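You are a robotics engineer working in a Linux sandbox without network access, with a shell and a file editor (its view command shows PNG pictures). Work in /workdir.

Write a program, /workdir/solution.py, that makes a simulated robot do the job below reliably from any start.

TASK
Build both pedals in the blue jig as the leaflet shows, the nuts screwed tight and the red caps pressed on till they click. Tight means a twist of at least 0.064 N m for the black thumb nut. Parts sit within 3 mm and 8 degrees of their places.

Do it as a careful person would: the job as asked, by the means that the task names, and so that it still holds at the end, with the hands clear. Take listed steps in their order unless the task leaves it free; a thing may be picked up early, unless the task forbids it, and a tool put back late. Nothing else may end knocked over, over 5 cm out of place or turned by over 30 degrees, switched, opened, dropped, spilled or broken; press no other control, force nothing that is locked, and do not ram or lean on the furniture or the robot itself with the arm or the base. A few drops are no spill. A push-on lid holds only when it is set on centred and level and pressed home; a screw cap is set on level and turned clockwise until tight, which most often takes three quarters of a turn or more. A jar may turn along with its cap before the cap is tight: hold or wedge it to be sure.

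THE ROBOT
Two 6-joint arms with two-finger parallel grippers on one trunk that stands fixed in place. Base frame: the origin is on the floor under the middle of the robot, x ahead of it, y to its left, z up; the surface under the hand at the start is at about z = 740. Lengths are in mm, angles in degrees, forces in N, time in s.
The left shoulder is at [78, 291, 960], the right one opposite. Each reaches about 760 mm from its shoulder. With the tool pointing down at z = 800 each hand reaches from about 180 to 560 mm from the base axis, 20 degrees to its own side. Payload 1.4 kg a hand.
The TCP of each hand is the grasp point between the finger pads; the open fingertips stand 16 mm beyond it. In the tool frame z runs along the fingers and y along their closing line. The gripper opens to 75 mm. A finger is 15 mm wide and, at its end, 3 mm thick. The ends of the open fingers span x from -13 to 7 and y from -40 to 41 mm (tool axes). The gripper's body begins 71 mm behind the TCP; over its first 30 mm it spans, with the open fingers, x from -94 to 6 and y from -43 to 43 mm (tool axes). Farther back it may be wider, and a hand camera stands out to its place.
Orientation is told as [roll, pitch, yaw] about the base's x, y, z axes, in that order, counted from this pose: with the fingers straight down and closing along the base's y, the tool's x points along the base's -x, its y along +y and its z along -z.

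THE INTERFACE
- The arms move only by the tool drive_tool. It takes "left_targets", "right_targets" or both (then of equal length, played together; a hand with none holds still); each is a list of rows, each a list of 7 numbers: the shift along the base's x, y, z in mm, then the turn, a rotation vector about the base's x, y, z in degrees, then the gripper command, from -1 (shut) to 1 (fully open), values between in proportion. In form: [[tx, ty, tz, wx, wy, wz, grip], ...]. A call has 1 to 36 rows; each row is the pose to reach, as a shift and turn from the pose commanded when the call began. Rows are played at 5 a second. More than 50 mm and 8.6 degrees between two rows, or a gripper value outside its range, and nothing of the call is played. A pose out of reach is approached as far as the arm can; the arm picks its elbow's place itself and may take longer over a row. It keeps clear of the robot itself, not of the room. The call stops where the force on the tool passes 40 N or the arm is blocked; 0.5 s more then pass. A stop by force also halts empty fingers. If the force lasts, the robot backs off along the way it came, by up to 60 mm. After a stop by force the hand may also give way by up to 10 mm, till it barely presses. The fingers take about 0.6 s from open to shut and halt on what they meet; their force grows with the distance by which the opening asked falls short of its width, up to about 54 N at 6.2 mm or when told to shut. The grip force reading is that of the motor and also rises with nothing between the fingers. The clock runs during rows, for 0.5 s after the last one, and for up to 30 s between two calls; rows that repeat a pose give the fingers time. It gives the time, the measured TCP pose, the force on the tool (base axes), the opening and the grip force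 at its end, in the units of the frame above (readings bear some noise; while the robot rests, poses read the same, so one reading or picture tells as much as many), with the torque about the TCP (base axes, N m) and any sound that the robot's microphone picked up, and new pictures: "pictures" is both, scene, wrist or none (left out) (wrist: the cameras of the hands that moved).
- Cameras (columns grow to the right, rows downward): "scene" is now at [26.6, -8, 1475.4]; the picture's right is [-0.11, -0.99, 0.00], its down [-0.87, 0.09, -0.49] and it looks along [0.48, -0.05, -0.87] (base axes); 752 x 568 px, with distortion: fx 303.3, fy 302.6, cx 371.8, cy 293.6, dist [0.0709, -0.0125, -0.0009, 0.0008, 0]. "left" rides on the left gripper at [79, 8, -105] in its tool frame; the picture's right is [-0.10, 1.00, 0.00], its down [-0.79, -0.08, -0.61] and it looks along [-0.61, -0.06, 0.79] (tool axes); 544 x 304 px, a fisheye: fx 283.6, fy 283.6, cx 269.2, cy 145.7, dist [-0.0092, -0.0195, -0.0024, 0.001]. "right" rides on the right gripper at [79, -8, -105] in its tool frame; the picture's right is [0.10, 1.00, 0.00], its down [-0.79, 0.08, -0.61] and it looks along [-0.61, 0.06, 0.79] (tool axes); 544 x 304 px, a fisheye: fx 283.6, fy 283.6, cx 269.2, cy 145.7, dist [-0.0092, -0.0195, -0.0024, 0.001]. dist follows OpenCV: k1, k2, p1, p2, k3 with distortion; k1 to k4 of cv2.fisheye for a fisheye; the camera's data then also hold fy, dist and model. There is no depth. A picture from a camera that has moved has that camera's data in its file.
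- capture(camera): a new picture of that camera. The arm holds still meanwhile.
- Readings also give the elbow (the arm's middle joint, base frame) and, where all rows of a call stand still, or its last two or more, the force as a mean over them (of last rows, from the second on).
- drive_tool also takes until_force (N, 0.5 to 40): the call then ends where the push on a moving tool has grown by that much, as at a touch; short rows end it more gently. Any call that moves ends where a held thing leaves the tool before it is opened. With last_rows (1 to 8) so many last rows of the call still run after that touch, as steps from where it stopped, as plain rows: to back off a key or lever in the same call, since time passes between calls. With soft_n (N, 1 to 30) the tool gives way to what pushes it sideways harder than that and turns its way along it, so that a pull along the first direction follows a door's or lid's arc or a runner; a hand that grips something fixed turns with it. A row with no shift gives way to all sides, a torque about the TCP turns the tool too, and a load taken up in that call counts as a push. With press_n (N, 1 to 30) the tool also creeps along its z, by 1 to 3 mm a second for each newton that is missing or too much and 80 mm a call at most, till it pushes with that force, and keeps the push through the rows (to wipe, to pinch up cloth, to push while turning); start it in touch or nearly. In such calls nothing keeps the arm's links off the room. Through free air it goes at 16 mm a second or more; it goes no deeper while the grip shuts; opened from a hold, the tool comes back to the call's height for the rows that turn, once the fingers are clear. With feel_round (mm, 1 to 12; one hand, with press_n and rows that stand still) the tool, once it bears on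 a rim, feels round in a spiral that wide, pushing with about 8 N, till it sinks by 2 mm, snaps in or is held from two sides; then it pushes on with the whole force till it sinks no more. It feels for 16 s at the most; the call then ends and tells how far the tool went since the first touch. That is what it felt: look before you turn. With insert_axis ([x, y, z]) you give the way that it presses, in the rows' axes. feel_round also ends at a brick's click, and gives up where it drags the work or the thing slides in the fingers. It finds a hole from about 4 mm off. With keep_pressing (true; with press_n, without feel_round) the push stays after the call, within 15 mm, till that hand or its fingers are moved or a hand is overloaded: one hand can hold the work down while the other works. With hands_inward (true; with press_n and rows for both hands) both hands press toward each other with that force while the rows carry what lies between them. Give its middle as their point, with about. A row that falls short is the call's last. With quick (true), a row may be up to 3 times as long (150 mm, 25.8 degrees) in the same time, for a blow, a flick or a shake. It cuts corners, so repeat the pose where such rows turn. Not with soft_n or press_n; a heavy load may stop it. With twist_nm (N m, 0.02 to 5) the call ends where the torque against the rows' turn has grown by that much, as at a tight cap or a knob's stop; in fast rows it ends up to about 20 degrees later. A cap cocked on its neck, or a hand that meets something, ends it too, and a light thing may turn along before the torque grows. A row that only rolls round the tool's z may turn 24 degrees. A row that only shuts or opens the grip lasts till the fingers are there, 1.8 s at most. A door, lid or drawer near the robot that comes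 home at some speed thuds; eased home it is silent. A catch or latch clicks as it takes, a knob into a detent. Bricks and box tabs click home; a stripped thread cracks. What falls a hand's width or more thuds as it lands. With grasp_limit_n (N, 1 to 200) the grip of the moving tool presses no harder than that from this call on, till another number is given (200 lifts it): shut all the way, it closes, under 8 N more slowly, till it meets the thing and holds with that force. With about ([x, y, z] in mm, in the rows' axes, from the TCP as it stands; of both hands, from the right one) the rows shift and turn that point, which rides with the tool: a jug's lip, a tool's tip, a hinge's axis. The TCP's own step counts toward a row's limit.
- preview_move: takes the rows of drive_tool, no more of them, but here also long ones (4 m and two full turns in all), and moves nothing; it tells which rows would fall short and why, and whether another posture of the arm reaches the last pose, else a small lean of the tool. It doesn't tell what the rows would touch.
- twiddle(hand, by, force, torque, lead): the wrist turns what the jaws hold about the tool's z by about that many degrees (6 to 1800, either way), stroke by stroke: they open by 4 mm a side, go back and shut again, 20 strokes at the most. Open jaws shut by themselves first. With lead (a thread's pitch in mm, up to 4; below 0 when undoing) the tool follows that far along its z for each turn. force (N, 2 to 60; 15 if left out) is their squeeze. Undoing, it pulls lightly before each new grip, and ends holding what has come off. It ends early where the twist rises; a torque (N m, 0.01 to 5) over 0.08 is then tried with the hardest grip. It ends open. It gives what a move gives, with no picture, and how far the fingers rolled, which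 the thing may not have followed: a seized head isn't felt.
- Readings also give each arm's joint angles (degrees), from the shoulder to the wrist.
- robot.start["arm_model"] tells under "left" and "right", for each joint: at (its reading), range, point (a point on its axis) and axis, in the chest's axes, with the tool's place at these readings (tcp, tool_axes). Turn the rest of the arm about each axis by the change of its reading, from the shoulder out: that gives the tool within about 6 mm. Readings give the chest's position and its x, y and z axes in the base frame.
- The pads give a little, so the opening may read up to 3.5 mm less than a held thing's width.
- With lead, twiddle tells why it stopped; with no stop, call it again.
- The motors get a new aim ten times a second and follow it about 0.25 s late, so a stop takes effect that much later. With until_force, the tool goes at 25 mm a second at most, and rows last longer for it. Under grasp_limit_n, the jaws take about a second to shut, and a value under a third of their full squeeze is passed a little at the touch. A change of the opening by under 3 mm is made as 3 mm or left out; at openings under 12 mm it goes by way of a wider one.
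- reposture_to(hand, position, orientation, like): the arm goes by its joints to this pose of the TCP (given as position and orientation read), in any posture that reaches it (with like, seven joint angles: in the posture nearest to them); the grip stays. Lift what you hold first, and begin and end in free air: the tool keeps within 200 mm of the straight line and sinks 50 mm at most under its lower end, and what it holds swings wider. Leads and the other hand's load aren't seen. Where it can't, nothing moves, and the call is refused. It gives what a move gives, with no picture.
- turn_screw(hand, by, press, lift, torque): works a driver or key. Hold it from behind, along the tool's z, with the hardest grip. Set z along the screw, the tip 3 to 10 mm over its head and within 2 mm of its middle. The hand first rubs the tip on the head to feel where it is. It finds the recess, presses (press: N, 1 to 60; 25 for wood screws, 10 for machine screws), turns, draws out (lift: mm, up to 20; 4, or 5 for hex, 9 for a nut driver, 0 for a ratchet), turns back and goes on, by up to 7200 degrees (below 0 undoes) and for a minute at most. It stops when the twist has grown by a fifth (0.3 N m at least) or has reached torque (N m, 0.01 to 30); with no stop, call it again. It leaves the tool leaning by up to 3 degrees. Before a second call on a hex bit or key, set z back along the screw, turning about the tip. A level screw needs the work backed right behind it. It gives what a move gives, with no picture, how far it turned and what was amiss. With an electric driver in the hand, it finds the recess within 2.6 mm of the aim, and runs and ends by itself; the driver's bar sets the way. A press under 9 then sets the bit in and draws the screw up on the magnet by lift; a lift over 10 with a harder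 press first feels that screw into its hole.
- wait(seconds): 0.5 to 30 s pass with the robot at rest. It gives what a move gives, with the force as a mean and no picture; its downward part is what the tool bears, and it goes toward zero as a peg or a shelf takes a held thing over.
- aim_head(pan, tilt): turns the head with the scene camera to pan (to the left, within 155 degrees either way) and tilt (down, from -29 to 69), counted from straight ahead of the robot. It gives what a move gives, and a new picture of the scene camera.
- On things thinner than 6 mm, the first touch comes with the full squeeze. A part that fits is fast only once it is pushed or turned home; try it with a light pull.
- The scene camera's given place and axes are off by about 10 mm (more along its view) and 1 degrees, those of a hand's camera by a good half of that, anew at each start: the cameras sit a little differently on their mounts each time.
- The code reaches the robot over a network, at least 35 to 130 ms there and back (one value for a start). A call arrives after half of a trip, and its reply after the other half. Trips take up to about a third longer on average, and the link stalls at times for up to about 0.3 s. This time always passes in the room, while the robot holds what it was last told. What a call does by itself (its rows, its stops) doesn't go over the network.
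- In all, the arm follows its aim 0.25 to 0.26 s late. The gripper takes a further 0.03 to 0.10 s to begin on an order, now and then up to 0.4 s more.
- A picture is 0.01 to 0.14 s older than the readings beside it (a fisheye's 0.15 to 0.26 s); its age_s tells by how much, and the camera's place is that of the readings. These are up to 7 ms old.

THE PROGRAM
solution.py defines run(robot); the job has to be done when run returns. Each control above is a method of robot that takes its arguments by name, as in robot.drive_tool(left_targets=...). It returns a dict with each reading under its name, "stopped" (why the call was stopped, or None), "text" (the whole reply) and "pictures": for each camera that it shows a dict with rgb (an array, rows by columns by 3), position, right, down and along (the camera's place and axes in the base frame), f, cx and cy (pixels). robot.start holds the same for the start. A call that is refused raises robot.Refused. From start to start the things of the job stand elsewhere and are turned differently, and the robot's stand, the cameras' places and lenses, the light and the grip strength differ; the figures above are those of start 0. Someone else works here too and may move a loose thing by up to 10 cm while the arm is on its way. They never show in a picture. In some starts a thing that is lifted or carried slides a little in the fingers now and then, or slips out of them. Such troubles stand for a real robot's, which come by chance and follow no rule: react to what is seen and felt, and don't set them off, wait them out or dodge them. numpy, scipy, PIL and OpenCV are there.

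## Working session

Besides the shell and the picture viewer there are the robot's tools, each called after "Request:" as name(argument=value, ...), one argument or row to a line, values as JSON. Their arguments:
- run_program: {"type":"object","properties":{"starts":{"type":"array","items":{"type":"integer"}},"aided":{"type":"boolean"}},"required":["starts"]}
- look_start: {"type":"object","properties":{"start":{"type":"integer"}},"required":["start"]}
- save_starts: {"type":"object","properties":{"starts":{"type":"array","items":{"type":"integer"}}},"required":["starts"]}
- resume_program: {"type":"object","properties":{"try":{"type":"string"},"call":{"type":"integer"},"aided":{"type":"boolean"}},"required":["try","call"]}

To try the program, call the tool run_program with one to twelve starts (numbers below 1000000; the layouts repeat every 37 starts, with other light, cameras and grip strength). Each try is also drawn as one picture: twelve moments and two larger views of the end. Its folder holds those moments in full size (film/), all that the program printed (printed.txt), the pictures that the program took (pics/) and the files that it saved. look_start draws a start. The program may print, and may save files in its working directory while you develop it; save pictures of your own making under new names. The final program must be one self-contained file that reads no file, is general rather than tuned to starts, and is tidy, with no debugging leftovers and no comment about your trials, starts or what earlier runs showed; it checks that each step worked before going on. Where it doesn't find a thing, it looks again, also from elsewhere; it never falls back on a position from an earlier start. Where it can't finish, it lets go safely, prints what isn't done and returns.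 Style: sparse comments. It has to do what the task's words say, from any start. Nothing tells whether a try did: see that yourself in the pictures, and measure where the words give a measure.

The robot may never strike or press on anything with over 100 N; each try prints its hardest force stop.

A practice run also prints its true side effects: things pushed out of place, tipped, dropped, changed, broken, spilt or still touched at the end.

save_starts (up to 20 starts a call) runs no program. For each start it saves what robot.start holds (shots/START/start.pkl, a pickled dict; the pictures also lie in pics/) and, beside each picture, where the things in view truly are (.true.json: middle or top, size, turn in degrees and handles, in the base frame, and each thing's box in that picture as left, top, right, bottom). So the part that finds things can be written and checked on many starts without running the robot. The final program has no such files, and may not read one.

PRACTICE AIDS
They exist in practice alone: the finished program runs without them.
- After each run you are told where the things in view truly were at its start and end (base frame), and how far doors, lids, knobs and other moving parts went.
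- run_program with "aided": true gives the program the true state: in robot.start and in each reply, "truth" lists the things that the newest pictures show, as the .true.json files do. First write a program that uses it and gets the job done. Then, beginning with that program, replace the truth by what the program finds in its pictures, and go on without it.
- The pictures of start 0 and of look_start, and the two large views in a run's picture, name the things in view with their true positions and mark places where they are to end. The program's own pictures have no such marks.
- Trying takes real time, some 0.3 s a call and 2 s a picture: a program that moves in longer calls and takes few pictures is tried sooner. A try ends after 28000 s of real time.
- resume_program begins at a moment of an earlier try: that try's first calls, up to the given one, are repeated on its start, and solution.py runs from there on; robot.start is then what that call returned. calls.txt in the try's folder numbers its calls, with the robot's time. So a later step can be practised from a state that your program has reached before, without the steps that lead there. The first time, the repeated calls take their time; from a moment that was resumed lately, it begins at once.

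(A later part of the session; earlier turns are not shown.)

```bash
cd /workdir && cat src/c_vision.py src/d_arm.py
```

```text
class Thing:
    """A rigid set of solids. With a hand, its pose is told in that hand's tool frame, else in the board's."""

    def __init__(self, kind, solids, pose=None, cov=None):
        self.kind, self.solids = kind, solids
        self.pose = pose or Pose()
        self.rest, self.cov = self.pose, cov
        self.hand = None
        self.trusted = True
        self.found, self.shown = 0.0, 0
        self.skin = np.vstack([solid.skin(3 if solid.radius < 100 else 12) for solid in solids])

    def put(self, pose, cov, hand=None):
        """Pictures may then move the thing from this pose as far as `cov` allows."""
        self.pose = self.rest = pose
        self.cov, self.hand = cov, hand


class Part(Thing):
    """A part of a pedal. While it is not trusted, its pose only tells where it was last."""

    def __init__(self, kind, place=None):
        super().__init__(kind, SHAPES[kind], None if place is None else Pose(place), spread((0.3, 0.3, 0.2), 0.6))
        self.trusted = self.traced = place is not None
        self.rise = 16 if kind in RINGS else 24  # lifted by this much, it is free
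        self.seat, self.done, self.waiting, self.misses = None, False, False, 0


class View:
    """A picture with its lens. The camera sits at `mount` on a carrier (tool or head) that stands at `pose`."""

    def __init__(self, picture, pose, mount=None, cov=None, hand=None):
        self.rgb = picture['rgb']
        self.f = np.array([picture['f'], picture.get('fy', picture['f'])])
        self.c = np.array([picture['cx'], picture['cy']])
        self.dist = np.array(picture.get('dist', np.zeros(5)), float)
        self.fisheye = picture.get('model') == 'fisheye'
        self.pose, self.mount, self.cov, self.hand = pose, mount or Pose(), cov, hand
        self.image = self.rgb.astype(np.float32)
        self.light = (self.image / 255) ** GAMMA
        self.size = np.array(self.rgb.shape[1::-1])
        self.cast = np.zeros(3)
        self.riders = []
        self.slopes = {}

    @property
    def camera(self):
        return self.pose @ self.mount

    def pixels(self, q):
        d = self.dist
        if self.fisheye:
            r = np.hypot(q[..., 0], q[..., 1]) + 1e-9
            t = np.arctan2(r, q[..., 2])
            s = np.minimum(t * t, 2.0)
            t = t * (1 + s * (d[0] + s * (d[1] + s * (d[2] + s * d[3]))))
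            return q[..., :2] * (t / r)[..., None] * self.f + self.c
        m = q[..., :2] / np.maximum(q[..., 2:], 1e-3)
        return self.bend(m) * self.f + self.c

    def bend(self, m):
        k1, k2, p1, p2, k3 = self.dist
        x, y = m[..., 0], m[..., 1]
        s = np.minimum(x * x + y * y, 3.0)
        k = 1 + s * (k1 + s * (k2 + s * k3))
        return np.stack([x * k + 2 * p1 * x * y + p2 * (s + 2 * x * x),
                         y * k + 2 * p2 * x * y + p1 * (s + 2 * y * y)], -1)

    def project(self, points):
        return self.pixels(self.camera.local(np.asarray(points, float)))

    def rays(self, uv):
        m, d = (np.asarray(uv, float) - self.c) / self.f, self.dist
        if self.fisheye:
            t = seen = np.hypot(m[..., 0], m[..., 1]) + 1e-12
            for _ in range(8):
                s = np.minimum(t * t, 2.0)
                t = seen / (1 + s * (d[0] + s * (d[1] + s * (d[2] + s * d[3]))))
            q = np.concatenate([m * (np.sin(t) / seen)[..., None], np.cos(t)[..., None]], -1)
        else:
            flat = m
            for _ in range(8):
                flat = flat + m - self.bend(flat)
            q = unit(np.concatenate([flat, np.ones_like(flat[..., :1])], -1))
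        return q @ self.camera.R.T

    def at_height(self, uv, z):
        eye, rays = self.camera.p, self.rays(uv)
        return eye + rays * ((z - eye[2]) / np.minimum(rays[..., 2], -1e-3))[..., None]

    def inside(self, uv, margin=3):
        ok = ((uv > margin) & (uv < self.size - 1 - margin)).all(-1)
        return ok & (np.linalg.norm((uv - self.c) / self.f, axis=-1) < (0.97 if self.fisheye else 1.6))

    def place(self, thing):
        return self.pose @ thing.pose if thing.hand is not None and thing.hand is self.hand else where(thing)

    def gradients(self, blur):
        if blur not in self.slopes:
            soft = cv2.GaussianBlur(tint(self.image).astype(np.float32), (0, 0), blur)
            self.slopes[blur] = np.concatenate(np.gradient(soft, axis=(1, 0)), -1) * 2.5 * np.hypot(blur, 1)
        return self.slopes[blur]


def where(thing):
    return thing.pose if thing.hand is None else thing.hand.pose @ thing.pose


GAMMA = 2.2
OPPONENT = np.array([[0.3, 0.45, 0.25], [1.3, -1.3, 0], [0.65, 0.65, -1.3]])


def tint(rgb):
    """Brightness and two hues, on a log scale."""
    return np.log(rgb + 12.0) @ OPPONENT.T


def sample(image, uv):
    uv = np.asarray(uv, np.float32)
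    flat = uv.reshape(-1, 2)
    x, y = np.clip(flat, 0, np.array(image.shape[1::-1]) - 1.001).T
    i, j = y.astype(int), x.astype(int)
    a, b = (x - j)[:, None], (y - i)[:, None]
    image = image.reshape(image.shape[0], image.shape[1], -1)
    out = (image[i, j] * (1 - a) + image[i, j + 1] * a) * (1 - b) + (image[i + 1, j] * (1 - a) + image[i + 1, j + 1] * a) * b
    return out.reshape(uv.shape[:-1] + (-1,))


def trace(view, things, rays):
    """Depth, expected colour, stuff and owner of what each ray meets first."""
    eye = view.camera.p
    depth, up = np.full(len(rays), np.inf), np.zeros(len(rays))
    stuff, owner = np.zeros(len(rays), int), np.full(len(rays), -1)
    for n, thing in enumerate(things):
        pose = view.place(thing)
        e = pose.local(eye)
        for solid in thing.solids:
            to = pose.R @ (solid.centre - e)
            far = to @ to - solid.radius ** 2
            i = np.flatnonzero(rays @ to > np.sqrt(far)) if far > 0 else np.arange(len(rays))
            if len(i):
                t, normal, s = solid.cast(e, rays[i] @ pose.R)
                hit = t < depth[i]
                i = i[hit]
                depth[i], up[i], stuff[i], owner[i] = t[hit], normal[hit] @ pose.R[2], s[hit], n
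    light = np.clip(up, 0, 1)[:, None]
    return depth, COLOURS[stuff, 0] * light + COLOURS[stuff, 1] * (1 - light), stuff, owner


class Edges:
    """The edges that a view should show: where, which way, and the colours expected on their two sides."""

    FIELDS = 'owner solid index step local points uv normal first second sure'.split()

    def __init__(self, view, things, only=None, spacing=4.0, faint=0.2):
        camera, parts = view.camera, []
        for n, thing in enumerate(things):
            if not thing.trusted if only is None else thing not in only:
                continue
            pose = view.place(thing)
            eye = pose.local(camera.p)
            ahead = camera.axis @ pose.R
            for k, solid in enumerate(thing.solids):
                to = solid.centre - eye
                if solid.seen and to @ ahead > 0.35 * np.linalg.norm(to) - 1.4 * solid.radius:
                    reach = max(np.linalg.norm(to), 0.9 * solid.radius)
                    step = 1.5 ** np.round(np.log(spacing * reach / view.f[0]) / np.log(1.5))
                    step *= 2 if solid.radius > 100 else 1
                    local, tangents, ok = solid.outline(eye, step)
                    i = np.flatnonzero(ok)
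                    parts.append((0 * i + n, 0 * i + k, i, 0 * i + step, local[i], pose @ local[i], tangents[i] @ pose.R.T))
        parts = parts or [(np.zeros(0, int),) * 4 + (np.zeros((0, 3)),) * 3]
        self.owner, self.solid, self.index, self.step, self.local, self.points, tangents = map(np.concatenate, zip(*parts))
        self.uv = view.project(self.points)
        along = view.project(self.points + 0.1 * tangents) - self.uv
        self.normal = unit(along)[:, ::-1] * (1, -1)
        reach = np.linalg.norm(self.points - camera.p, axis=1)
        self.keep(view.inside(self.uv) & (np.linalg.norm(along, axis=1) * reach > 0.015 * view.f[0]))
        reach = np.linalg.norm(self.points - camera.p, axis=1)
        offsets = np.array([-1.6, -0.25, 0.25, 1.6])[:, None, None]
        rays = view.rays(self.uv + offsets * self.normal).reshape(-1, 3)
        depth, colour, stuff, owner = (a.reshape((4, -1) + a.shape[1:]) for a in trace(view, things, rays))
        colour = tint(colour)
        self.first, self.second = colour[0], colour[3]
        self.sure = ~np.isin(stuff[[0, 3]].T, (OTHER, MIRROR))
        slack = 1.0 + reach / view.f[0]
        visible = (depth[1:3].max(0) > reach - slack) & (depth[1:3].min(0) > reach - 4 * slack)
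        visible &= (owner[1] == self.owner) | (owner[2] == self.owner)
        contrast = np.linalg.norm(colour[2] - colour[1], axis=1)
        clean = np.linalg.norm(colour[0] - colour[1], axis=1) + np.linalg.norm(colour[3] - colour[2], axis=1) < 0.6 * contrast
        self.keep(visible & clean & ((contrast > faint) | ~self.sure.all(1)) & self.sure.any(1))

    def keep(self, mask):
        for name in self.FIELDS:
            if hasattr(self, name):
                setattr(self, name, getattr(self, name)[mask])

    def find(self, view, reach):
        """Looks across each edge; gives how far off it shows (px) and how well it matches (0 to 1)."""
        s = np.arange(-reach - 2.5, reach + 2.6, 0.5)
        line = self.uv[:, None] + s[:, None] * self.normal[:, None]
        aside = self.normal[:, None, ::-1] * (0.9, -0.9)
        rgb = (sample(view.image, line) + sample(view.image, line + aside) + sample(view.image, line - aside)) / 3
        colour = tint(rgb) - view.cast
        before, after = colour[:, :-8], colour[:, 8:]
        light = sum(sample(view.light, line + k * aside) for k in (-1, 0, 1)) / 3
        jump = after - before
        size = np.linalg.norm(jump, axis=2)
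        expected = np.where(self.sure[:, 1:, None], self.second[:, None], after) - np.where(self.sure[:, :1, None], self.first[:, None], before)
        score = np.maximum(0, (unit(jump) * unit(expected)).sum(2)) ** 2 * size / (size + 0.3 * np.linalg.norm(expected, axis=2) + 0.06)
        for seen, wanted, sure in ((before, self.first, self.sure[:, :1]), (after, self.second, self.sure[:, 1:])):
            miss = (((seen - wanted[:, None]) / (0.9, 0.4, 0.4)) ** 2).sum(2) / (1 + 0.25 * (expected ** 2).sum(2))
            score = score * np.where(sure, 1 / (1 + 0.5 * miss), 0.8)
        way = (light[:, 8:] - light[:, :-8]) / (light[:, 8:] + light[:, :-8] + 0.004)
        whole = ((light[:, 8:] - light[:, :-8]) * way).sum(2)
        rise = light[:, 3:] - light[:, :-3]
        rise = (rise[:, 1:] + rise[:, :-1]) / 2
        left, middle, right = ((rise[:, k:k + size.shape[1]] * way).sum(2) for k in (1, 2, 3))
        peak = (middle >= left) & (middle > right) & (middle > 0.25 * whole)
        s = s[4:-4]
        best = (score * peak * np.exp(-0.5 * (s / (0.9 * reach)) ** 2)).argmax(1)
        i = np.arange(len(best)), best
        fine = 0.25 * (left[i] - right[i]) / np.minimum(left[i] - 2 * middle[i] + right[i], -1e-6)
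        return s[best] + np.clip(fine, -0.25, 0.25), (score * peak)[i]


def image_motion(view, edges, things, free):
    """How each edge point moves in the picture (2 x n) for small motions of the free views and things."""
    camera = view.camera
    q = camera.local(edges.points)
    slope = np.stack([view.pixels(q + 0.01 * d) - edges.uv for d in np.eye(3)], -1) * 100 @ camera.R.T
    J = np.zeros((len(q), 2, 6 * len(free)))
    riding = np.array([t.hand is not None and t.hand is view.hand for t in things])[edges.owner]
    for k, item in enumerate(free):
        if item is view:
            i, sign, origin, axes = ~riding, -1, view.pose.p, np.eye(3)
        elif item in things:
            i, sign, origin = edges.owner == things.index(item), 1, view.place(item).p
            axes = view.place(item).R @ item.pose.R.T
        else:
            continue
        arm = (edges.points[i] - origin)[:, None]
        J[i, :, 6 * k:6 * k + 6] = sign * np.concatenate([slope[i] @ axes, np.cross(arm, slope[i]) @ axes], -1)
    return J


def search(view, things, item, only=None, bright=False, count=700):
    """Coarse placing of a view or a thing within its uncertainty, by trying many poses on a blurred picture."""
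    edges = Edges(view, things, only, spacing=6, faint=0.35)
    if len(edges.uv) < 12:
        return
    rng = np.random.default_rng(1)
    edges.keep(rng.permutation(len(edges.uv))[:350])
    J = image_motion(view, edges, things, [item])
    known = edges.sure.all(1) | bright
    jump = edges.second - edges.first
    wanted = (edges.normal[:, :, None] * (unit(jump) / np.clip(0.6 * np.linalg.norm(jump, axis=1), 0.3, 0.8)[:, None])[:, None])
    wanted = (wanted.reshape(-1, 6) * known[:, None]).astype(np.float32)
    information = np.linalg.inv(item.cov)
    mean, cov = np.zeros(6), item.cov
    size = np.sqrt(np.einsum('nia,ab,nib->n', J, cov, J).mean())
    for blur in [b for b in (8, 8, 5, 5, 3, 3, 2, 1.5) if b < max(size, 2.1)]:
        tries = mean + rng.standard_normal((count, 6)) @ np.linalg.cholesky(cov).T
        uv = np.clip(edges.uv + (tries @ J.reshape(-1, 6).T).reshape(count, -1, 2) + 0.5, 0, view.size - 1).astype(int)
        match = np.einsum('tnc,nc->tn', view.gradients(blur)[uv[..., 1], uv[..., 0]], wanted)
        score = np.clip(match, -0.3, 1).sum(1) / max(known.sum(), 20) - 0.002 * np.einsum('ta,ab,tb->t', tries, information, tries)
        elite = tries[np.argsort(-score)[:count // 20]]
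        mean, cov = elite.mean(0), 1.3 * np.cov(elite.T) + 0.03 * cov
    item.pose = item.pose.moved(mean)


def fit(views, things, free, only=None, reaches=(6, 3, 2), start=None, noise=0.55):
    """Moves the free views and things till their edges lie on the pictures'. Gives each thing's share of edges found."""
    start = start or [item.pose for item in free]
    prior = np.zeros((6 * len(free),) * 2)
    for k, item in enumerate(free):
        prior[6 * k:6 * k + 6, 6 * k:6 * k + 6] = np.linalg.inv(item.cov)
    for reach in reaches:
        rows, misses, weights, owners = [], [], [], []
        for view in views:
            scene = things + view.riders
            edges = Edges(view, scene, only)
            miss, weight = edges.find(view, reach)
            rows.append(np.einsum('ni,nia->na', edges.normal, image_motion(view, edges, scene, free)))
            misses.append(miss)
            weights.append(np.clip((weight - 0.08) / 0.35, 0, 1))
            owners += [scene[n] for n in edges.owner]
            view.edges, view.miss, view.weight = edges, miss, weights[-1]
        J, miss, weight = np.vstack(rows), np.concatenate(misses), np.concatenate(weights)
        offset = np.concatenate([item.pose.minus(first) for item, first in zip(free, start)] + [np.zeros(0)])
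        x = np.zeros(len(offset))
        for scale in np.geomspace(reach, max(0.6, reach / 4), 6):
            w = weight / (1 + ((miss - J @ x) / scale) ** 2) ** 2 / noise ** 2
            information = prior + (J.T * w) @ J
            x = np.linalg.solve(information, J.T @ (w * miss) - prior @ offset)
        for k, item in enumerate(free):
            item.pose = item.pose.moved(x[6 * k:6 * k + 6])
    cov = np.linalg.inv(information)
    for k, item in enumerate(free):
        item.fitted = cov[6 * k:6 * k + 6, 6 * k:6 * k + 6]
    found = np.minimum(1, 2 * weight) * (np.abs(miss - J @ x) < 1.0)
    tally = {}
    for thing, f in zip(owners, found):
        tally.setdefault(thing, []).append(f)
    for thing in things + [r for view in views for r in view.riders]:
        thing.shown = len(tally.get(thing, ()))
        thing.found = float(np.mean(tally.get(thing, 0.0)))
    return float(found.mean()) if len(found) else 0.0


def balance(view, things):
    """Finds the picture's colour cast from the wood of the board."""
    uv = np.stack(np.meshgrid(*(np.arange(8, n, 14.0) for n in view.size)), -1).reshape(-1, 2)
    _, colour, stuff, _ = trace(view, things + view.riders, view.rays(uv))
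    wood = (stuff == WOOD) & view.inside(uv)
    if wood.sum() > 25:
        view.cast = np.median(tint(sample(view.image, uv[wood])) - tint(colour[wood]), 0)
    return wood.sum() > 25


DOWN = np.diag([-1.0, 1.0, -1.0])
FULL_GAP = 75.0
SPARE = 4.5  # room between an open finger and the part


class Trouble(Exception):
    """A step did not work."""


def attitude(heading, tilt):
    """Tool axes for fingers that point down, tilted toward the heading; the camera trails behind."""
    return turn(Z, heading) @ turn(Y, -tilt) @ DOWN


def spin(axis, angles, v):
    c, s = np.cos(angles)[:, None], np.sin(angles)[:, None]
    return v * c + np.cross(axis, v) * s + (v @ axis)[..., None] * axis * (1 - c)


def sweep(axis, a, b):
    return np.arctan2(np.cross(a, b) @ axis, (a * b).sum(-1) - (a @ axis) * (b @ axis))


def camera_pose(picture):
    return Pose(picture['position'], square(np.array([picture['right'], picture['down'], picture['along']]).T))


class Arm:
    """Kinematics in the base frame; joint angles are in radians."""

    def __init__(self, model, chest):
        moving = [k for k, (low, high) in enumerate(model['range']) if high > low]
        self.at, self.range = np.radians(model['at'])[moving], np.radians(model['range'])[moving]
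        self.points, self.axes = chest @ np.array(model['point'])[moving], unit(np.array(model['axis'])[moving]) @ chest.R.T
        self.tool = chest @ Pose(model['tcp'], square(np.array(model['tool_axes']).T))
        self.wrist = self.points[5] + self.axes[5] * ((self.points[4] - self.points[5]) @ self.axes[5])

    def forward(self, q):
        link, points, axes = Pose(), [], []
        for point, axis, change in zip(self.points, self.axes, q - self.at):
            points.append(link @ point)
            axes.append(link.R @ axis)
            link = link @ Pose().turned(rot(axis * change), point)
        return link @ self.tool, np.array(points), np.array(axes)

    def inverse(self, p, R):
        """Joint angles for many poses at once, and for each joint the degrees left to its limit."""
        a, P = self.axes, self.points
        G = R @ self.tool.R.T
        wrist = p + G @ (self.wrist - self.tool.p) - P[0]
        d0 = sweep(a[0], self.wrist - P[0], wrist)
        roll, side = spin(a[0], -d0, G @ a[5]), spin(a[0], -d0, G @ a[4])
        u, v = a[1] @ a[5], a[1] @ np.cross(a[4], a[5])
        d4 = np.arcsin(np.clip(roll @ a[1] * np.sign(v) / np.hypot(u, v), -1, 1)) - np.arctan(u / v)
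        pitch = sweep(a[1], spin(a[4], d4, a[5]), roll)
        d5 = sweep(a[5], a[4], spin(a[4], -d4, spin(a[1], -pitch, side)))
        span = P[0] + spin(a[0], -d0, wrist) - spin(a[1], pitch, self.wrist - P[3]) - P[1]
        upper, fore = P[2] - P[1], P[3] - P[2]
        lengths = np.linalg.norm(upper) * np.linalg.norm(fore)
        bend = np.arccos(np.clip(((span * span).sum(1) - upper @ upper - fore @ fore) / (2 * lengths), -1, 1))
        bent = sweep(a[1], upper, fore)
        d2 = np.sign(bent) * bend - bent
        d1 = sweep(a[1], upper + spin(a[1], d2, fore), span)
        q = wrap(self.at + np.c_[d0, d1, d2, pitch - d1 - d2, d4, d5] - self.range.mean(1), 2 * np.pi) + self.range.mean(1)
        room = np.degrees(np.minimum(q - self.range[:, 0], self.range[:, 1] - q))
        room[:, 2] = np.minimum(room[:, 2], 2 * np.degrees(bend) - 22)
        room[:, 0] = np.minimum(room[:, 0], (np.hypot(wrist[:, 0], wrist[:, 1]) - 90) / 3)
        return q, room

    def joints(self, pose):
        return self.inverse(pose.p[None], pose.R[None])[0][0]


class Hand:
    """One arm. A Kalman filter, fed by pictures, tells how the true pose differs from the one that the motors read."""

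    SPREADS = np.r_[np.radians([1.2, 1.2, 1.2, 2, 2, 2, 0, 0.08, 0.12, 0.5, 0.5, 0, 0, 0, 0, 0.3, 0.3, 0, 0.08]),
                    10, 10, 6, np.radians([0.5, 0.5, 1.3, 0.12, 0.12, 0.2, 0.35, 0.3, 0.25])]
    BACKLASH = np.radians(0.15)
    STIFFNESS = np.array([450, 420, 250, 45, 45, 45]) * 1000.0  # N mm per radian

    def __init__(self, cell, side):
        self.cell, self.robot, self.side = cell, cell.robot, side
        start = self.robot.start
        self.arm = Arm(start['arm_model'][side], Pose(start['chest position'], square(np.array(start['chest axes']).T)))
        self.x, self.P = np.zeros(len(self.SPREADS)), np.diag(self.SPREADS ** 2)
        self.x[18] = self.BACKLASH
        self.q, self.slack, self.parked, self.sounds = None, 0.0, False, ''
        self.load, self.width = None, 0.0
        self.hear(start)
        self.sent, self.opening = self.read, FULL_GAP
        self.lens = self.mount = self.read.inv() @ camera_pose(start['pictures'][side])
        self.shapes = {}

    def hear(self, reply):
        roll, pitch, yaw = reply[self.side + '_orientation']
        self.gap, self.force = reply[self.side + '_finger_gap'], np.array(reply[self.side + '_contact_force'])
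        self.sounds += str(reply.get('heard') or '')
        self.note(Pose(reply[self.side + '_position'], turn(Z, yaw) @ turn(Y, pitch) @ turn(X, roll) @ DOWN))

    def note(self, read):
        q = self.arm.joints(read)
        if self.q is not None:
            self.slack = float(np.clip(self.slack + (q - self.q)[0] / max(self.x[18], self.BACKLASH / 3), -1, 1))
            keep = np.ones(len(self.x))
            keep[-6:] = 0.9 * np.exp(-np.abs(q - self.q) / np.radians(12))
            self.x, self.P = self.x * keep, self.P * np.outer(keep, keep) + np.diag((1 - keep ** 2) * self.SPREADS ** 2)
        self.read, self.q = read, q

    def effects(self, q, slack):
        """How joint offsets, sag, backlash, the board's place and free play each move the tool."""
        tool, points, axes = self.arm.forward(q)
        J = np.vstack([np.cross(axes, tool.p - points).T, axes.T])
        masses = [((points[1] + points[2]) / 2, 12, 2), ((points[2] + points[3]) / 2, 10, 3), (points[3], 4, 3),
                  (points[5], 4, 5), ((points[5] + tool.p) / 2, 6, 6)]
        torque = sum(weight / 1000 * (np.cross(at - points, -Z) * axes).sum(1) * (np.arange(6) < carriers)
                     for at, weight, carriers in masses)
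        return np.hstack([J, J * (torque - (0, 9, 4.5, 0.3, 0, 0)), J * np.tanh(torque / 0.1), -J[:, :1] * slack,
                          lever(tool.p - self.cell.base.p), J])

    @property
    def pose(self):
        return self.cell.base.inv() @ self.read.moved(self.effects(self.q, self.slack) @ self.x)

    @property
    def frame(self):
        """The board's pose as this arm finds it."""
        return self.cell.base.moved(-self.x[19:25])

    @property
    def lag(self):
        return (self.read.p - self.sent.p) @ self.cell.base.R

    def doubt(self):
        H = both(self.cell.base.R.T) @ self.effects(self.q, self.slack)
        return H, H @ self.P @ H.T + spread(0.25, 0.08)

    def learn(self, pose, cov):
        H, S = self.doubt()
        K = self.P @ H.T @ np.linalg.inv(S)
        self.x = self.x + K @ pose.minus(self.pose)
        self.P = self.P - K @ (S - cov) @ K.T
        self.P = (self.P + self.P.T) / 2

    def aims(self, poses, loose):
        """The readings at which the hand truly has these poses; if loose, the base motor stands in the middle of its play."""
        slack, error, aims = self.slack, self.effects(self.q, self.slack) @ self.x, []
        link = self.q[0] - slack * self.x[18]
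        for pose in poses:
            true = self.cell.base @ pose
            for k in range(3):
                q = self.arm.joints(true.moved(-error))
                if k == 1:
                    change = q[0] - slack * self.x[18] - link
                    link += change
                    slack = 0.0 if loose else np.sign(change) if abs(change) > np.radians(0.03) else 0.6 * slack
                error = self.effects(q, slack) @ self.x
            aims.append(true.moved(-error))
        return aims

    def pressing(self, pose, force):
        """The pose to ask for so that the soft arm, held up at this pose, presses straight down with that force."""
        tool, points, axes = self.arm.forward(self.arm.joints(self.cell.base @ pose))
        J = both(self.cell.base.R.T) @ np.vstack([np.cross(axes, tool.p - points).T, axes.T])
        return pose.moved(-force * J @ (J[2] / self.STIFFNESS))

    def drive(self, poses, gap=None, pace=25.0, trim=0.0, dwell=1, loose=False, **options):
        """Goes through these true poses, `pace` mm a row. `trim` is the share of the arm's lag that is made up for."""
        self.opening = self.opening if gap is None else gap
        self.parked = False
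        origin = self.sent.moved(trim * self.read.minus(self.sent))
        rows, last = [], origin
        for aim in self.aims(poses, loose) or [origin]:
            step = aim.minus(last)
            count = int(max(np.linalg.norm(step[:3]) / pace, np.degrees(np.linalg.norm(step[3:])) / 8.4)) + 1
            rows += [last.moved(step * (k + 1) / count) for k in range(count)]
            last = aim
        rows += [last] * dwell
        grip = float(np.clip(2 * self.opening / FULL_GAP - 1, -1, 1))
        for k in range(0, len(rows), 36):
            steps = [row.minus(origin) for row in rows[k:k + 36]]
            targets = [[*map(float, np.r_[step[:3], np.degrees(step[3:])]), grip] for step in steps]
            reply = self.robot.drive_tool(**{self.side + '_targets': targets}, **options)
            self.hear(reply)
            origin = rows[k:k + 36][-1]
            self.sent = self.read if reply['stopped'] else origin
            if reply['stopped']:
                say('  STOP', reply['stopped'][:150]) #DEV
                break
        if self.load is not None:
            self.check_hold(reply)
        return reply

    def check_hold(self, reply):
        if reply['stopped']:
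            self.hear(self.robot.wait(seconds=1))
        if self.gap < 0.65 * self.width:
            part = self.release()
            part.trusted = False
            raise Trouble('the %s slipped out of the fingers' % part.kind)

    def release(self):
        part, self.load = self.load, None
        part.solids = SHAPES[part.kind]
        part.put(where(part), spread(1.5, 3))
        self.drive([], self.width + 2 * SPARE + 1, dwell=3)
        return part

    def reach(self, p, R):
        """For poses in the board's frame: joint angles, and a cost that is endless out of reach."""
        q, room = self.arm.inverse(self.frame @ p, self.frame.R @ R)
        return q, np.where(room.min(1) > 6, (np.maximum(0, 1 - room / 28) ** 2).sum(1) * 3, np.inf)

    def shape(self, gap):
        gap = round(gap)
        if gap not in self.shapes:
            self.shapes[gap] = Bulk(hand_solids(gap, self.lens))
        return self.shapes[gap]

    def body(self):
        body = Thing('hand', hand_solids(self.gap, self.lens))
        body.hand, body.trusted = self, False
        return body

    def fingers(self):
        fingers = Thing('fingers', finger_solids(self.gap))
        fingers.hand, fingers.trusted = self, False
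        return fingers

    def view(self):
        picture = self.robot.capture(camera=self.side)['pictures'][self.side]
        view = View(picture, self.pose, self.mount, self.doubt()[1], self)
        view.riders = [self.fingers()]
        return view

    def calibrate(self, picture):
        """Finds where the camera truly sits from the outline of the open fingers."""
        view = View(picture, Pose(), self.mount, None, self)
        fingers = self.fingers()
        fingers.cov, fingers.trusted = spread(5, 0.35), True
        backdrop = Thing('backdrop', [box((-3000, 3000), (-3000, 3000), (60, 70), OTHER, False)])
        search(view, [fingers, backdrop], fingers, bright=True)
        found = fit([view], [fingers], [fingers], reaches=(5, 3, 2, 2), start=[Pose()], noise=0.4)
        if found > 0.5:
            self.mount = fingers.pose.inv() @ self.mount
        return found
```

```bash
cd /workdir && cat src/e_plan.py src/f_cell.py
```

```text
SYMMETRY = {'spindle': 60, 'body': 180, 'reflector': 180}


class Bulk:
    """Convex blocks that move together."""

    def __init__(self, blocks):
        self.blocks = blocks
        most = max(len(block.planes) for block in blocks)
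        self.planes = np.stack([np.resize(block.planes, (most, 4)) for block in blocks], 1).astype(np.float32)
        self.skin = np.vstack([block.skin(15) for block in blocks] + [block.corners for block in blocks])

    def carrying(self, thing, pose):
        corners = [(x, y, z) for x, y, z in itertools.product(*zip(thing.skin.min(0), thing.skin.max(0)))]
        return Bulk(self.blocks + [Block(pose @ corners, OTHER)])


class Room:
    """What a hand must keep clear of."""

    def __init__(self, things):
        self.points = np.vstack([where(thing) @ thing.skin for thing in things])
        self.slabs = [(where(thing), solid) for thing in things for solid in thing.solids if solid.radius > 100]

    def clearance(self, pose, bulk, most=20.0):
        skin = pose @ bulk.skin
        near = self.points[((self.points > skin.min(0) - most) & (self.points < skin.max(0) + most)).all(1)]
        gaps = [solid.distance(at.local(skin)).min() for at, solid in self.slabs]
        if len(near):
            local = np.vstack([pose.local(near).T, np.ones(len(near))]).astype(np.float32)
            gaps.append((bulk.planes @ local).max(0).min())
        return float(min([most, *gaps]))


class Grip:
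    """The tool's pose in a part's frame when it holds the part at a point, `depth` along the fingers."""

    def __init__(self, point, R, width, depth, cost, aside=0.3):
        self.pose = Pose(point - R @ (aside, 0, depth), R)
        self.point, self.width, self.cost = np.array(point, float), width, cost
        self.opening = min(FULL_GAP, width + 2 * SPARE)


def ring_grip(kind, tilt, below, cost, aside=0.3):
    """A grip whose fingertips end `below` the ring's foot."""
    _, r, _, h, _ = RINGS[kind]
    corner = (6.3 - abs(aside)) * abs(np.sin(np.radians(tilt)))
    depth = 14 - (h / 2 + below - corner) / np.cos(np.radians(tilt))
    return Grip(Z * h / 2, attitude(0, tilt), 2 * r, np.clip(depth, 5, 10 if below > 0 else 14), cost, aside)


def grips_for(kind):
    upright, around = range(-55, 56, 5), range(-140, 141, 5)
    if kind in RINGS:
        return [ring_grip(kind, t, 3, 0) for t in upright] + [ring_grip(kind, t, -1.3, 3, np.clip(t / 3, -4, 4)) for t in upright]
    if kind == 'spindle':
        return [Grip(Z * z, attitude(a, t), width, 5, cost) for a in range(0, 60, 10) for t in upright
                for z, width, cost in ((60, 8.9, 0), (98, 6.9, 0.7))]
    if kind == 'reflector':
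        return [Grip(Z * 53, attitude(a, t), width, 8, cost) for t in upright for a, width, cost in ((0, 6.6, 0), (90, 13.7, 0.5))]
    if kind == 'cap':
        grips = [Grip(Z * z, attitude(0, t), 26, depth, cost + extra) for t in around
                 for z, cost in ((15, 0), (7, 2), (20, 2)) for depth, extra in ((5, 0), (9, 0.7), (12, 2.5))]
        return grips + [Grip(Z * 13.5, turn(X, a) @ attitude(0, t), 27, depth, cost) for a in (90, -90) for t in (0, 5, 10)
                        for depth, cost in ((6, 2), (13, 3.5), (18, 6))]
    grips = [Grip(Z * 71, attitude(a, t), 25.8, depth, cost) for a in range(0, 180, 15) for t in around
             for depth, cost in ((7, 0), (10, 0.7), (12.5, 3))]
    grips += [Grip(Z * z, attitude(a, t), 20.2, depth, 0.3 + abs(a) / 20 + cost) for z in (24, 36, 46) for a in (-30, -15, 0, 15, 30)
              for t in around if abs(t) > 35 for depth, cost in ((8, 0), (11.5, 2))]
    for y in (-36.6, 36.6):
        grips += [Grip((0, y, 56), attitude(90, t), 19.3, 6, 1.5) for t in around]
        grips += [Grip((0, y, z), attitude(0, t), 13, 6, 2.5) for z in (24, 46) for t in around if abs(t) > 35]
        grips += [Grip((0, y, 34.9), turn(X, a) @ attitude(0, t), 61.8, 7, 2) for a in (90, -90) for t in range(0, 360, 10)]
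    return grips


@functools.lru_cache(None)
def grips_of(kind):
    own = Room([Thing(kind, SHAPES[kind])])
    fingers = functools.lru_cache(None)(lambda gap: Bulk(finger_blocks(gap, 1)))
    return [grip for grip in grips_for(kind) if own.clearance(grip.pose, fingers(grip.opening)) > 1.5]


class Stop:
    """A place where a part is taken or left: it moves upright over `rise`, and is let go at one of the heights in `drops`.
    The last carry may only begin at a stop that is ready."""

    def __init__(self, pose, rise, drops=(0.0,), cost=0.0, ready=True, room=None):
        self.pose, self.rise, self.drops, self.cost, self.ready, self.room = pose, rise, drops, cost, ready, room


class Leg:
    """One carry: which hand, which grip, the part's pose at both ends, and the open hand's way in and out."""

    def __init__(self, router, start, end, cost):
        _, self.hand, self.grip, self.source = router.parts(*start)
        self.stop, _, _, self.target = router.parts(*end)
        self.approach, (self.drop, self.retreat) = router.checked[start][1], router.checked[end]
        self.cost = cost


def awkwardness(R):
    """A hand sees best, and sags least, when it points down with a slight tilt."""
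    tilt = np.degrees(np.arctan2(-R[:, 2, 0], -R[:, 2, 2])) - 12
    return (tilt / np.where(tilt > 0, 24, 40)) ** 2 + 12 * R[:, 2, 1] ** 2


class Router:
    """Finds the cheapest carries that take a part to a goal, setting it down on the way where one grip cannot do."""

    def __init__(self, hands, grips, part, room, start, goals, spots=(), tried=()):
        self.hands, self.grips, self.room, self.stops = hands, grips, room, [start, *goals, *spots]
        self.own, self.goals = Room([Thing(part.kind, SHAPES[part.kind])]), 1 + len(goals)
        self.turns = [Pose(R=turn(Z, a)) for a in range(0, 360, SYMMETRY.get(part.kind, 15))]
        if part.kind in RINGS or part.kind == 'reflector':
            self.turns += [spun @ Pose(Z * part.skin[:, 2].max(), turn(X, 180)) for spun in self.turns]
        held = [[spun @ grip.pose for spun in self.turns] for grip in grips]
        p, R = np.array([[h.p for h in row] for row in held]), np.array([[h.R for h in row] for row in held])
        self.cost = np.full((len(self.stops), len(hands)) + p.shape[:2], np.inf, np.float32)
        for n, stop in enumerate(self.stops):
            at, axes = stop.pose @ p, stop.pose.R @ R
            usable = (axes[..., 2, 2] < -0.55) & (np.abs(axes[..., 2, 1]) < 0.6)
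            at, axes = at[usable], axes[usable]
            for h, hand in enumerate(hands):
                low, high = (hand.reach(at + Z * z, axes)[1] for z in (stop.drops[0], stop.rise + 12))
                self.cost[n, h][usable] = awkwardness(axes) + (low + high) / 2 + stop.cost
        for hand, grip in tried:
            self.cost[0, hands.index(hand), [g for g, other in enumerate(grips) if alike(grip, other)]] += 2
        self.cost += np.array([grip.cost for grip in grips], np.float32)[:, None] / 2
        self.cost = self.cost.reshape(len(self.stops), -1, len(self.turns))
        self.useful = np.flatnonzero(np.isfinite(self.cost).any(2).sum(0) > 1)
        self.cost = self.cost[:, self.useful]
        self.best, self.checked = self.cost.min(2), {}

    def parts(self, n, k, s):
        h, g = divmod(self.useful[k], len(self.grips))
        return self.stops[n], self.hands[h], self.grips[g], self.stops[n].pose @ self.turns[s]

    def way_out(self, pose, grip, bulk):
        """The shift that takes the open hand clear of the part itself: upward if it can, else back along the fingers."""
        for way in (Z, -(pose @ grip.pose).axis):
            for length in range(8, 130, 8):
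                gap = self.own.clearance(grip.pose.shifted(way @ pose.R * length), bulk)
                if gap < 1:
                    break
                if gap > 7 and length >= 24:
                    return way * length

    def check(self, n, k, s):
        stop, hand, grip, pose = self.parts(n, k, s)
        room, bulk, tool = stop.room or self.room, hand.shape(grip.opening), pose @ grip.pose
        penalty, way = np.inf, None
        for drop in stop.drops:
            gap = room.clearance(tool.shifted(Z * drop), bulk)
            if gap > (-0.5 if drop == stop.drops[-1] else 2.0):
                way = self.way_out(pose, grip, bulk)
                break
        if way is not None:
            shifts = [Z * z for z in np.arange(drop + 8, stop.rise + 30, 16)] + [Z * drop + way * t for t in (0.5, 1)]
            above = min(room.clearance(tool.shifted(shift), bulk) for shift in shifts)
            if above > 2:
                penalty = 1.5 * (1 - min(gap, 5) / 5) ** 2 + 6 * max(0, 1 - gap) + 2 * (1 - min(above, 10) / 10) ** 2
                penalty += 0.04 * (drop - stop.drops[0])
        self.checked[n, k, s] = drop, way
        self.cost[n, k, s] += penalty
        self.best[n, k] = self.cost[n, k].min()

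    def cheapest(self, most_legs):
        """The cost and the chain of (stop, grip) pairs, as far as the checks made so far allow."""
        unready = np.array([0 if stop.ready else np.inf for stop in self.stops], np.float32)
        fetched = np.where(np.arange(len(self.stops)) == 0, 0, np.inf).astype(np.float32)  # to get the part to each stop
        finish, layers, best = self.best[1:self.goals].min(0), [], (np.inf, [])
        for count in range(most_legs):
            at = np.flatnonzero(np.isfinite(fetched))
            if not len(at):
                break
            holding = fetched[at, None] + self.best[at]
            total = holding + unready[at, None] + finish
            m, k = np.unravel_index(total.argmin(), total.shape)
            if total[m, k] < best[0]:
                chain = [(at[m], k), (1 + self.best[1:self.goals, k].argmin(), k)]
                for before, held in reversed(layers):
                    n = chain[0][0]
                    g = (held.min(0) + self.best[n]).argmin()
                    chain = [(before[held[:, g].argmin()], g), (n, g)] + chain
                best = float(total[m, k]), chain
            if count < most_legs - 1:
                layers.append((at, holding))
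                fetched = (holding.min(0) + self.best).min(1) + 3
                fetched[:self.goals] = np.inf
        return best

    def legs(self, most_legs=1):
        for _ in range(4000 if len(self.useful) else 0):
            cost, chain = self.cheapest(most_legs)
            chain = [(n, k, int(self.cost[n, k].argmin())) for n, k in chain]
            unchecked = {key for key in chain if key not in self.checked}
            if not unchecked:
                return [Leg(self, start, end, cost) for start, end in zip(chain[::2], chain[1::2])]
            for key in unchecked:
                self.check(*key)
        return []


def alike(a, b):
    difference = a.pose.minus(b.pose)
    return np.linalg.norm(a.point - b.point) < 5 and np.degrees(np.linalg.norm(difference[3:])) < 18


def free_path(hand, goal, room, bulk):
    """Poses that lead to the goal clear of the room: up, across by the joints, and down."""
    start, base = hand.pose, hand.frame.inv()
    ends = []
    for pose in (start, goal):
        least = min(room.clearance(pose, bulk), 3) - 0.5
        lifts = [pose]
        for z in range(15, 181, 15):
            lifted = pose.shifted(Z * z)
            if np.isinf(hand.reach(lifted.p[None], lifted.R[None])[1][0]) or room.clearance(lifted, bulk) < least:
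                break
            lifts.append(lifted)
        ends.append(lifts)
    options = [(15 * (i + j) + 4 * bulge, i, j, bulge) for i in (0, 2, 4, 7, 10, 12) for j in (0, 2, 4, 7, 10, 12) for bulge in (0, 15, 30, 50)]
    options = sorted({(c, min(i, len(ends[0]) - 1), min(j, len(ends[1]) - 1), b) for c, i, j, b in options})
    for margin in (14, 7):
        tried = set()
        for _, i, j, bulge in options:
            if (i, j, bulge) in tried:
                continue
            tried.add((i, j, bulge))
            a, b = ends[0][i], ends[1][j]
            qa, qb = (hand.reach(pose.p[None], pose.R[None])[0][0] for pose in (a, b))
            count = int(max(np.linalg.norm(a.p - b.p) / 12, np.degrees(np.abs(qa - qb).max()) / 4, bulge / 1.2)) + 1
            floors = [room.clearance(pose, bulk) - 0.5 for pose in (a, b)]
            path = {}
            for k in sorted(range(1, count), key=lambda k: -(k & -k)):
                t = k / count
                q = qa + t * (qb - qa) - np.radians(bulge) * np.sin(np.pi * t) * np.eye(6)[1]
                pose = path[k] = base @ hand.arm.forward(q)[0]
                needed = min(margin, *(floor + 0.2 * np.linalg.norm(pose.p - end.p) for floor, end in zip(floors, (a, b))))
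                if q[1] < hand.arm.range[1, 0] + 0.2 or room.clearance(pose, bulk) < needed:
                    break
            else:
                return [a] * (2 if i else 0) + [path[k] for k in range(2, count - 1, 2)] + [b] * (2 if j else 0) + [goal]
    raise Trouble('no free way for the %s hand' % hand.side)


class Cell:
    """The workplace as the robot knows it."""

    def __init__(self, robot):
        self.robot = robot
        self.base = Pose((350, 0, TABLE_HEIGHT + THICKNESS))
        self.hands = [Hand(self, side) for side in ('left', 'right')]
        self.board = Thing('board', board_solids())
        self.bench, self.shelf = Thing('bench', bench_solids()), Thing('shelf', [box((-150, 146), (-480, 480), (800, 841), FINGER, False)])
        shoulders = [Turned([(0, 840), (72, 840), (72, 1100), (0, 1100)], FINGER, hand.arm.points[0]) for hand in self.hands]
        self.trunk = Thing('trunk', [box((-150, 167), (-500, 500), (779, 862), FINGER)] + shoulders)
        self.parts = [Part(kind, place) for kind, place in HOMES] + [Part(kind) for kind in STRAYS for _ in range(2)]
        self.adrift = True
        self.settle(self.base)

    def settle(self, base):
        self.base = base
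        self.shelf.pose = self.trunk.pose = base.inv()

    def scene(self):
        return [self.board] + [part for part in self.parts if part.trusted]

    def obstacles(self, *but):
        """What stands about; a part that is not found yet could be anywhere."""
        hazes = {min(part.skin[:, 2].max() + 10, 90) for part in self.parts if not part.trusted}
        standing = [thing for thing in self.scene() if thing not in but and thing.hand is None]
        return [self.bench, self.trunk] + standing + [Thing('haze', [box(*AREA.T, (0, top), OTHER)]) for top in sorted(hazes)[-1:]]

    def park(self, hand):
        if not hand.parked:
            side = np.sign(hand.arm.points[0, 1])
            place = 270, side * min(390, 480 + side * self.base.p[1]), TABLE_HEIGHT + 260
            self.move(hand, hand.frame.inv() @ Pose(place, attitude(10 * side, 5)), FULL_GAP)
            hand.parked = True

    def travel(self, hand, goal, gap=None):
        self.park(next(other for other in self.hands if other is not hand))
        self.move(hand, goal, gap)

    def move(self, hand, goal, gap=None):
        """Takes a hand through free air to a pose; the fingers go to `gap` on the way."""
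        bulk = hand.shape(hand.opening if hand.load is None else max(hand.gap, 0))
        if hand.load is not None:
            bulk = bulk.carrying(hand.load, hand.load.pose)
        elif gap is not None:
            bulk = Bulk(bulk.blocks + hand.shape(gap).blocks) if abs(gap - hand.opening) > 1 else bulk
        room = Room(self.obstacles())
        if gap is not None and hand.load is None and room.clearance(hand.pose, bulk) < 2:
            self.move(hand, goal)
            reply = hand.drive([goal], gap, dwell=3)
        else:
            reply = hand.drive(free_path(hand, goal, room, bulk), gap, pace=30)
        if not reply['stopped'] and 4.5 < np.linalg.norm(hand.lag) < 15:
            reply = hand.drive([goal], trim=0.7)
        if reply['stopped'] or np.linalg.norm(hand.pose.p - goal.p) > 15:
            raise Trouble('the %s hand did not get through: %s' % (hand.side, reply['stopped']))

    def look(self, hand, *free, learn=True):
        """Takes a picture, and corrects from it the hand's pose and those of the given things."""
        view, scene = hand.view(), self.scene()
        items = [view, *free]
        expected, poses, cov = view.pose, [item.pose for item in items], view.cov
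        start, results = [expected] + [thing.rest for thing in free], []

        def match(reaches):
            share = fit([view], scene, items, reaches=reaches, start=start)
            return self.board.found if self.board.shown > 40 else share + 0.1

        for widen in (0, 1):
            view.cov = cov + widen * spread(8, 1.5) + (not learn) * spread(1, 0.3)
            restore(items, poses)
            if np.sqrt(np.trace(view.cov[:3, :3])) > 3.5:
                search(view, scene + view.riders, view, only=[thing for thing in scene if thing.hand is None])
            balance(view, scene)
            quality = match((6, 3, 2))
            results.append((quality - 0.1 * widen, [item.pose for item in items]))
            if quality > 0.65:
                break
        if widen and results[0][0] > results[1][0]:
            view.cov, widen = cov, 0
            restore(items, results[0][1])
            quality = match((2,))
        note('look', hand, view, expected, quality, free, poses[1:]) #DEV
        view.good = quality > 0.48 and len(view.miss) > 25
        if not view.good:
            restore(items, poses)
            if self.board.shown > 150 and quality < 0.3:
                self.adrift = True
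                raise Trouble('the board is not where it was')
        elif learn:
            hand.P[19:22, 19:22] += widen * 25 * np.eye(3)
            hand.learn(view.pose, view.fitted + spread(0.2, 0.06) / 2)
            for part in scene[1:]:
                if part.shown > 25 and part.hand is None and not part.done:
                    part.misses = part.misses + 1 if part.found < 0.1 else 0
                    if part.misses: say('    missing?', part.kind, f1(part.pose.p), part.shown, '%.2f' % part.found, part.misses) #DEV
        return view


def restore(items, poses):
    for item, pose in zip(items, poses):
        item.pose = pose
```

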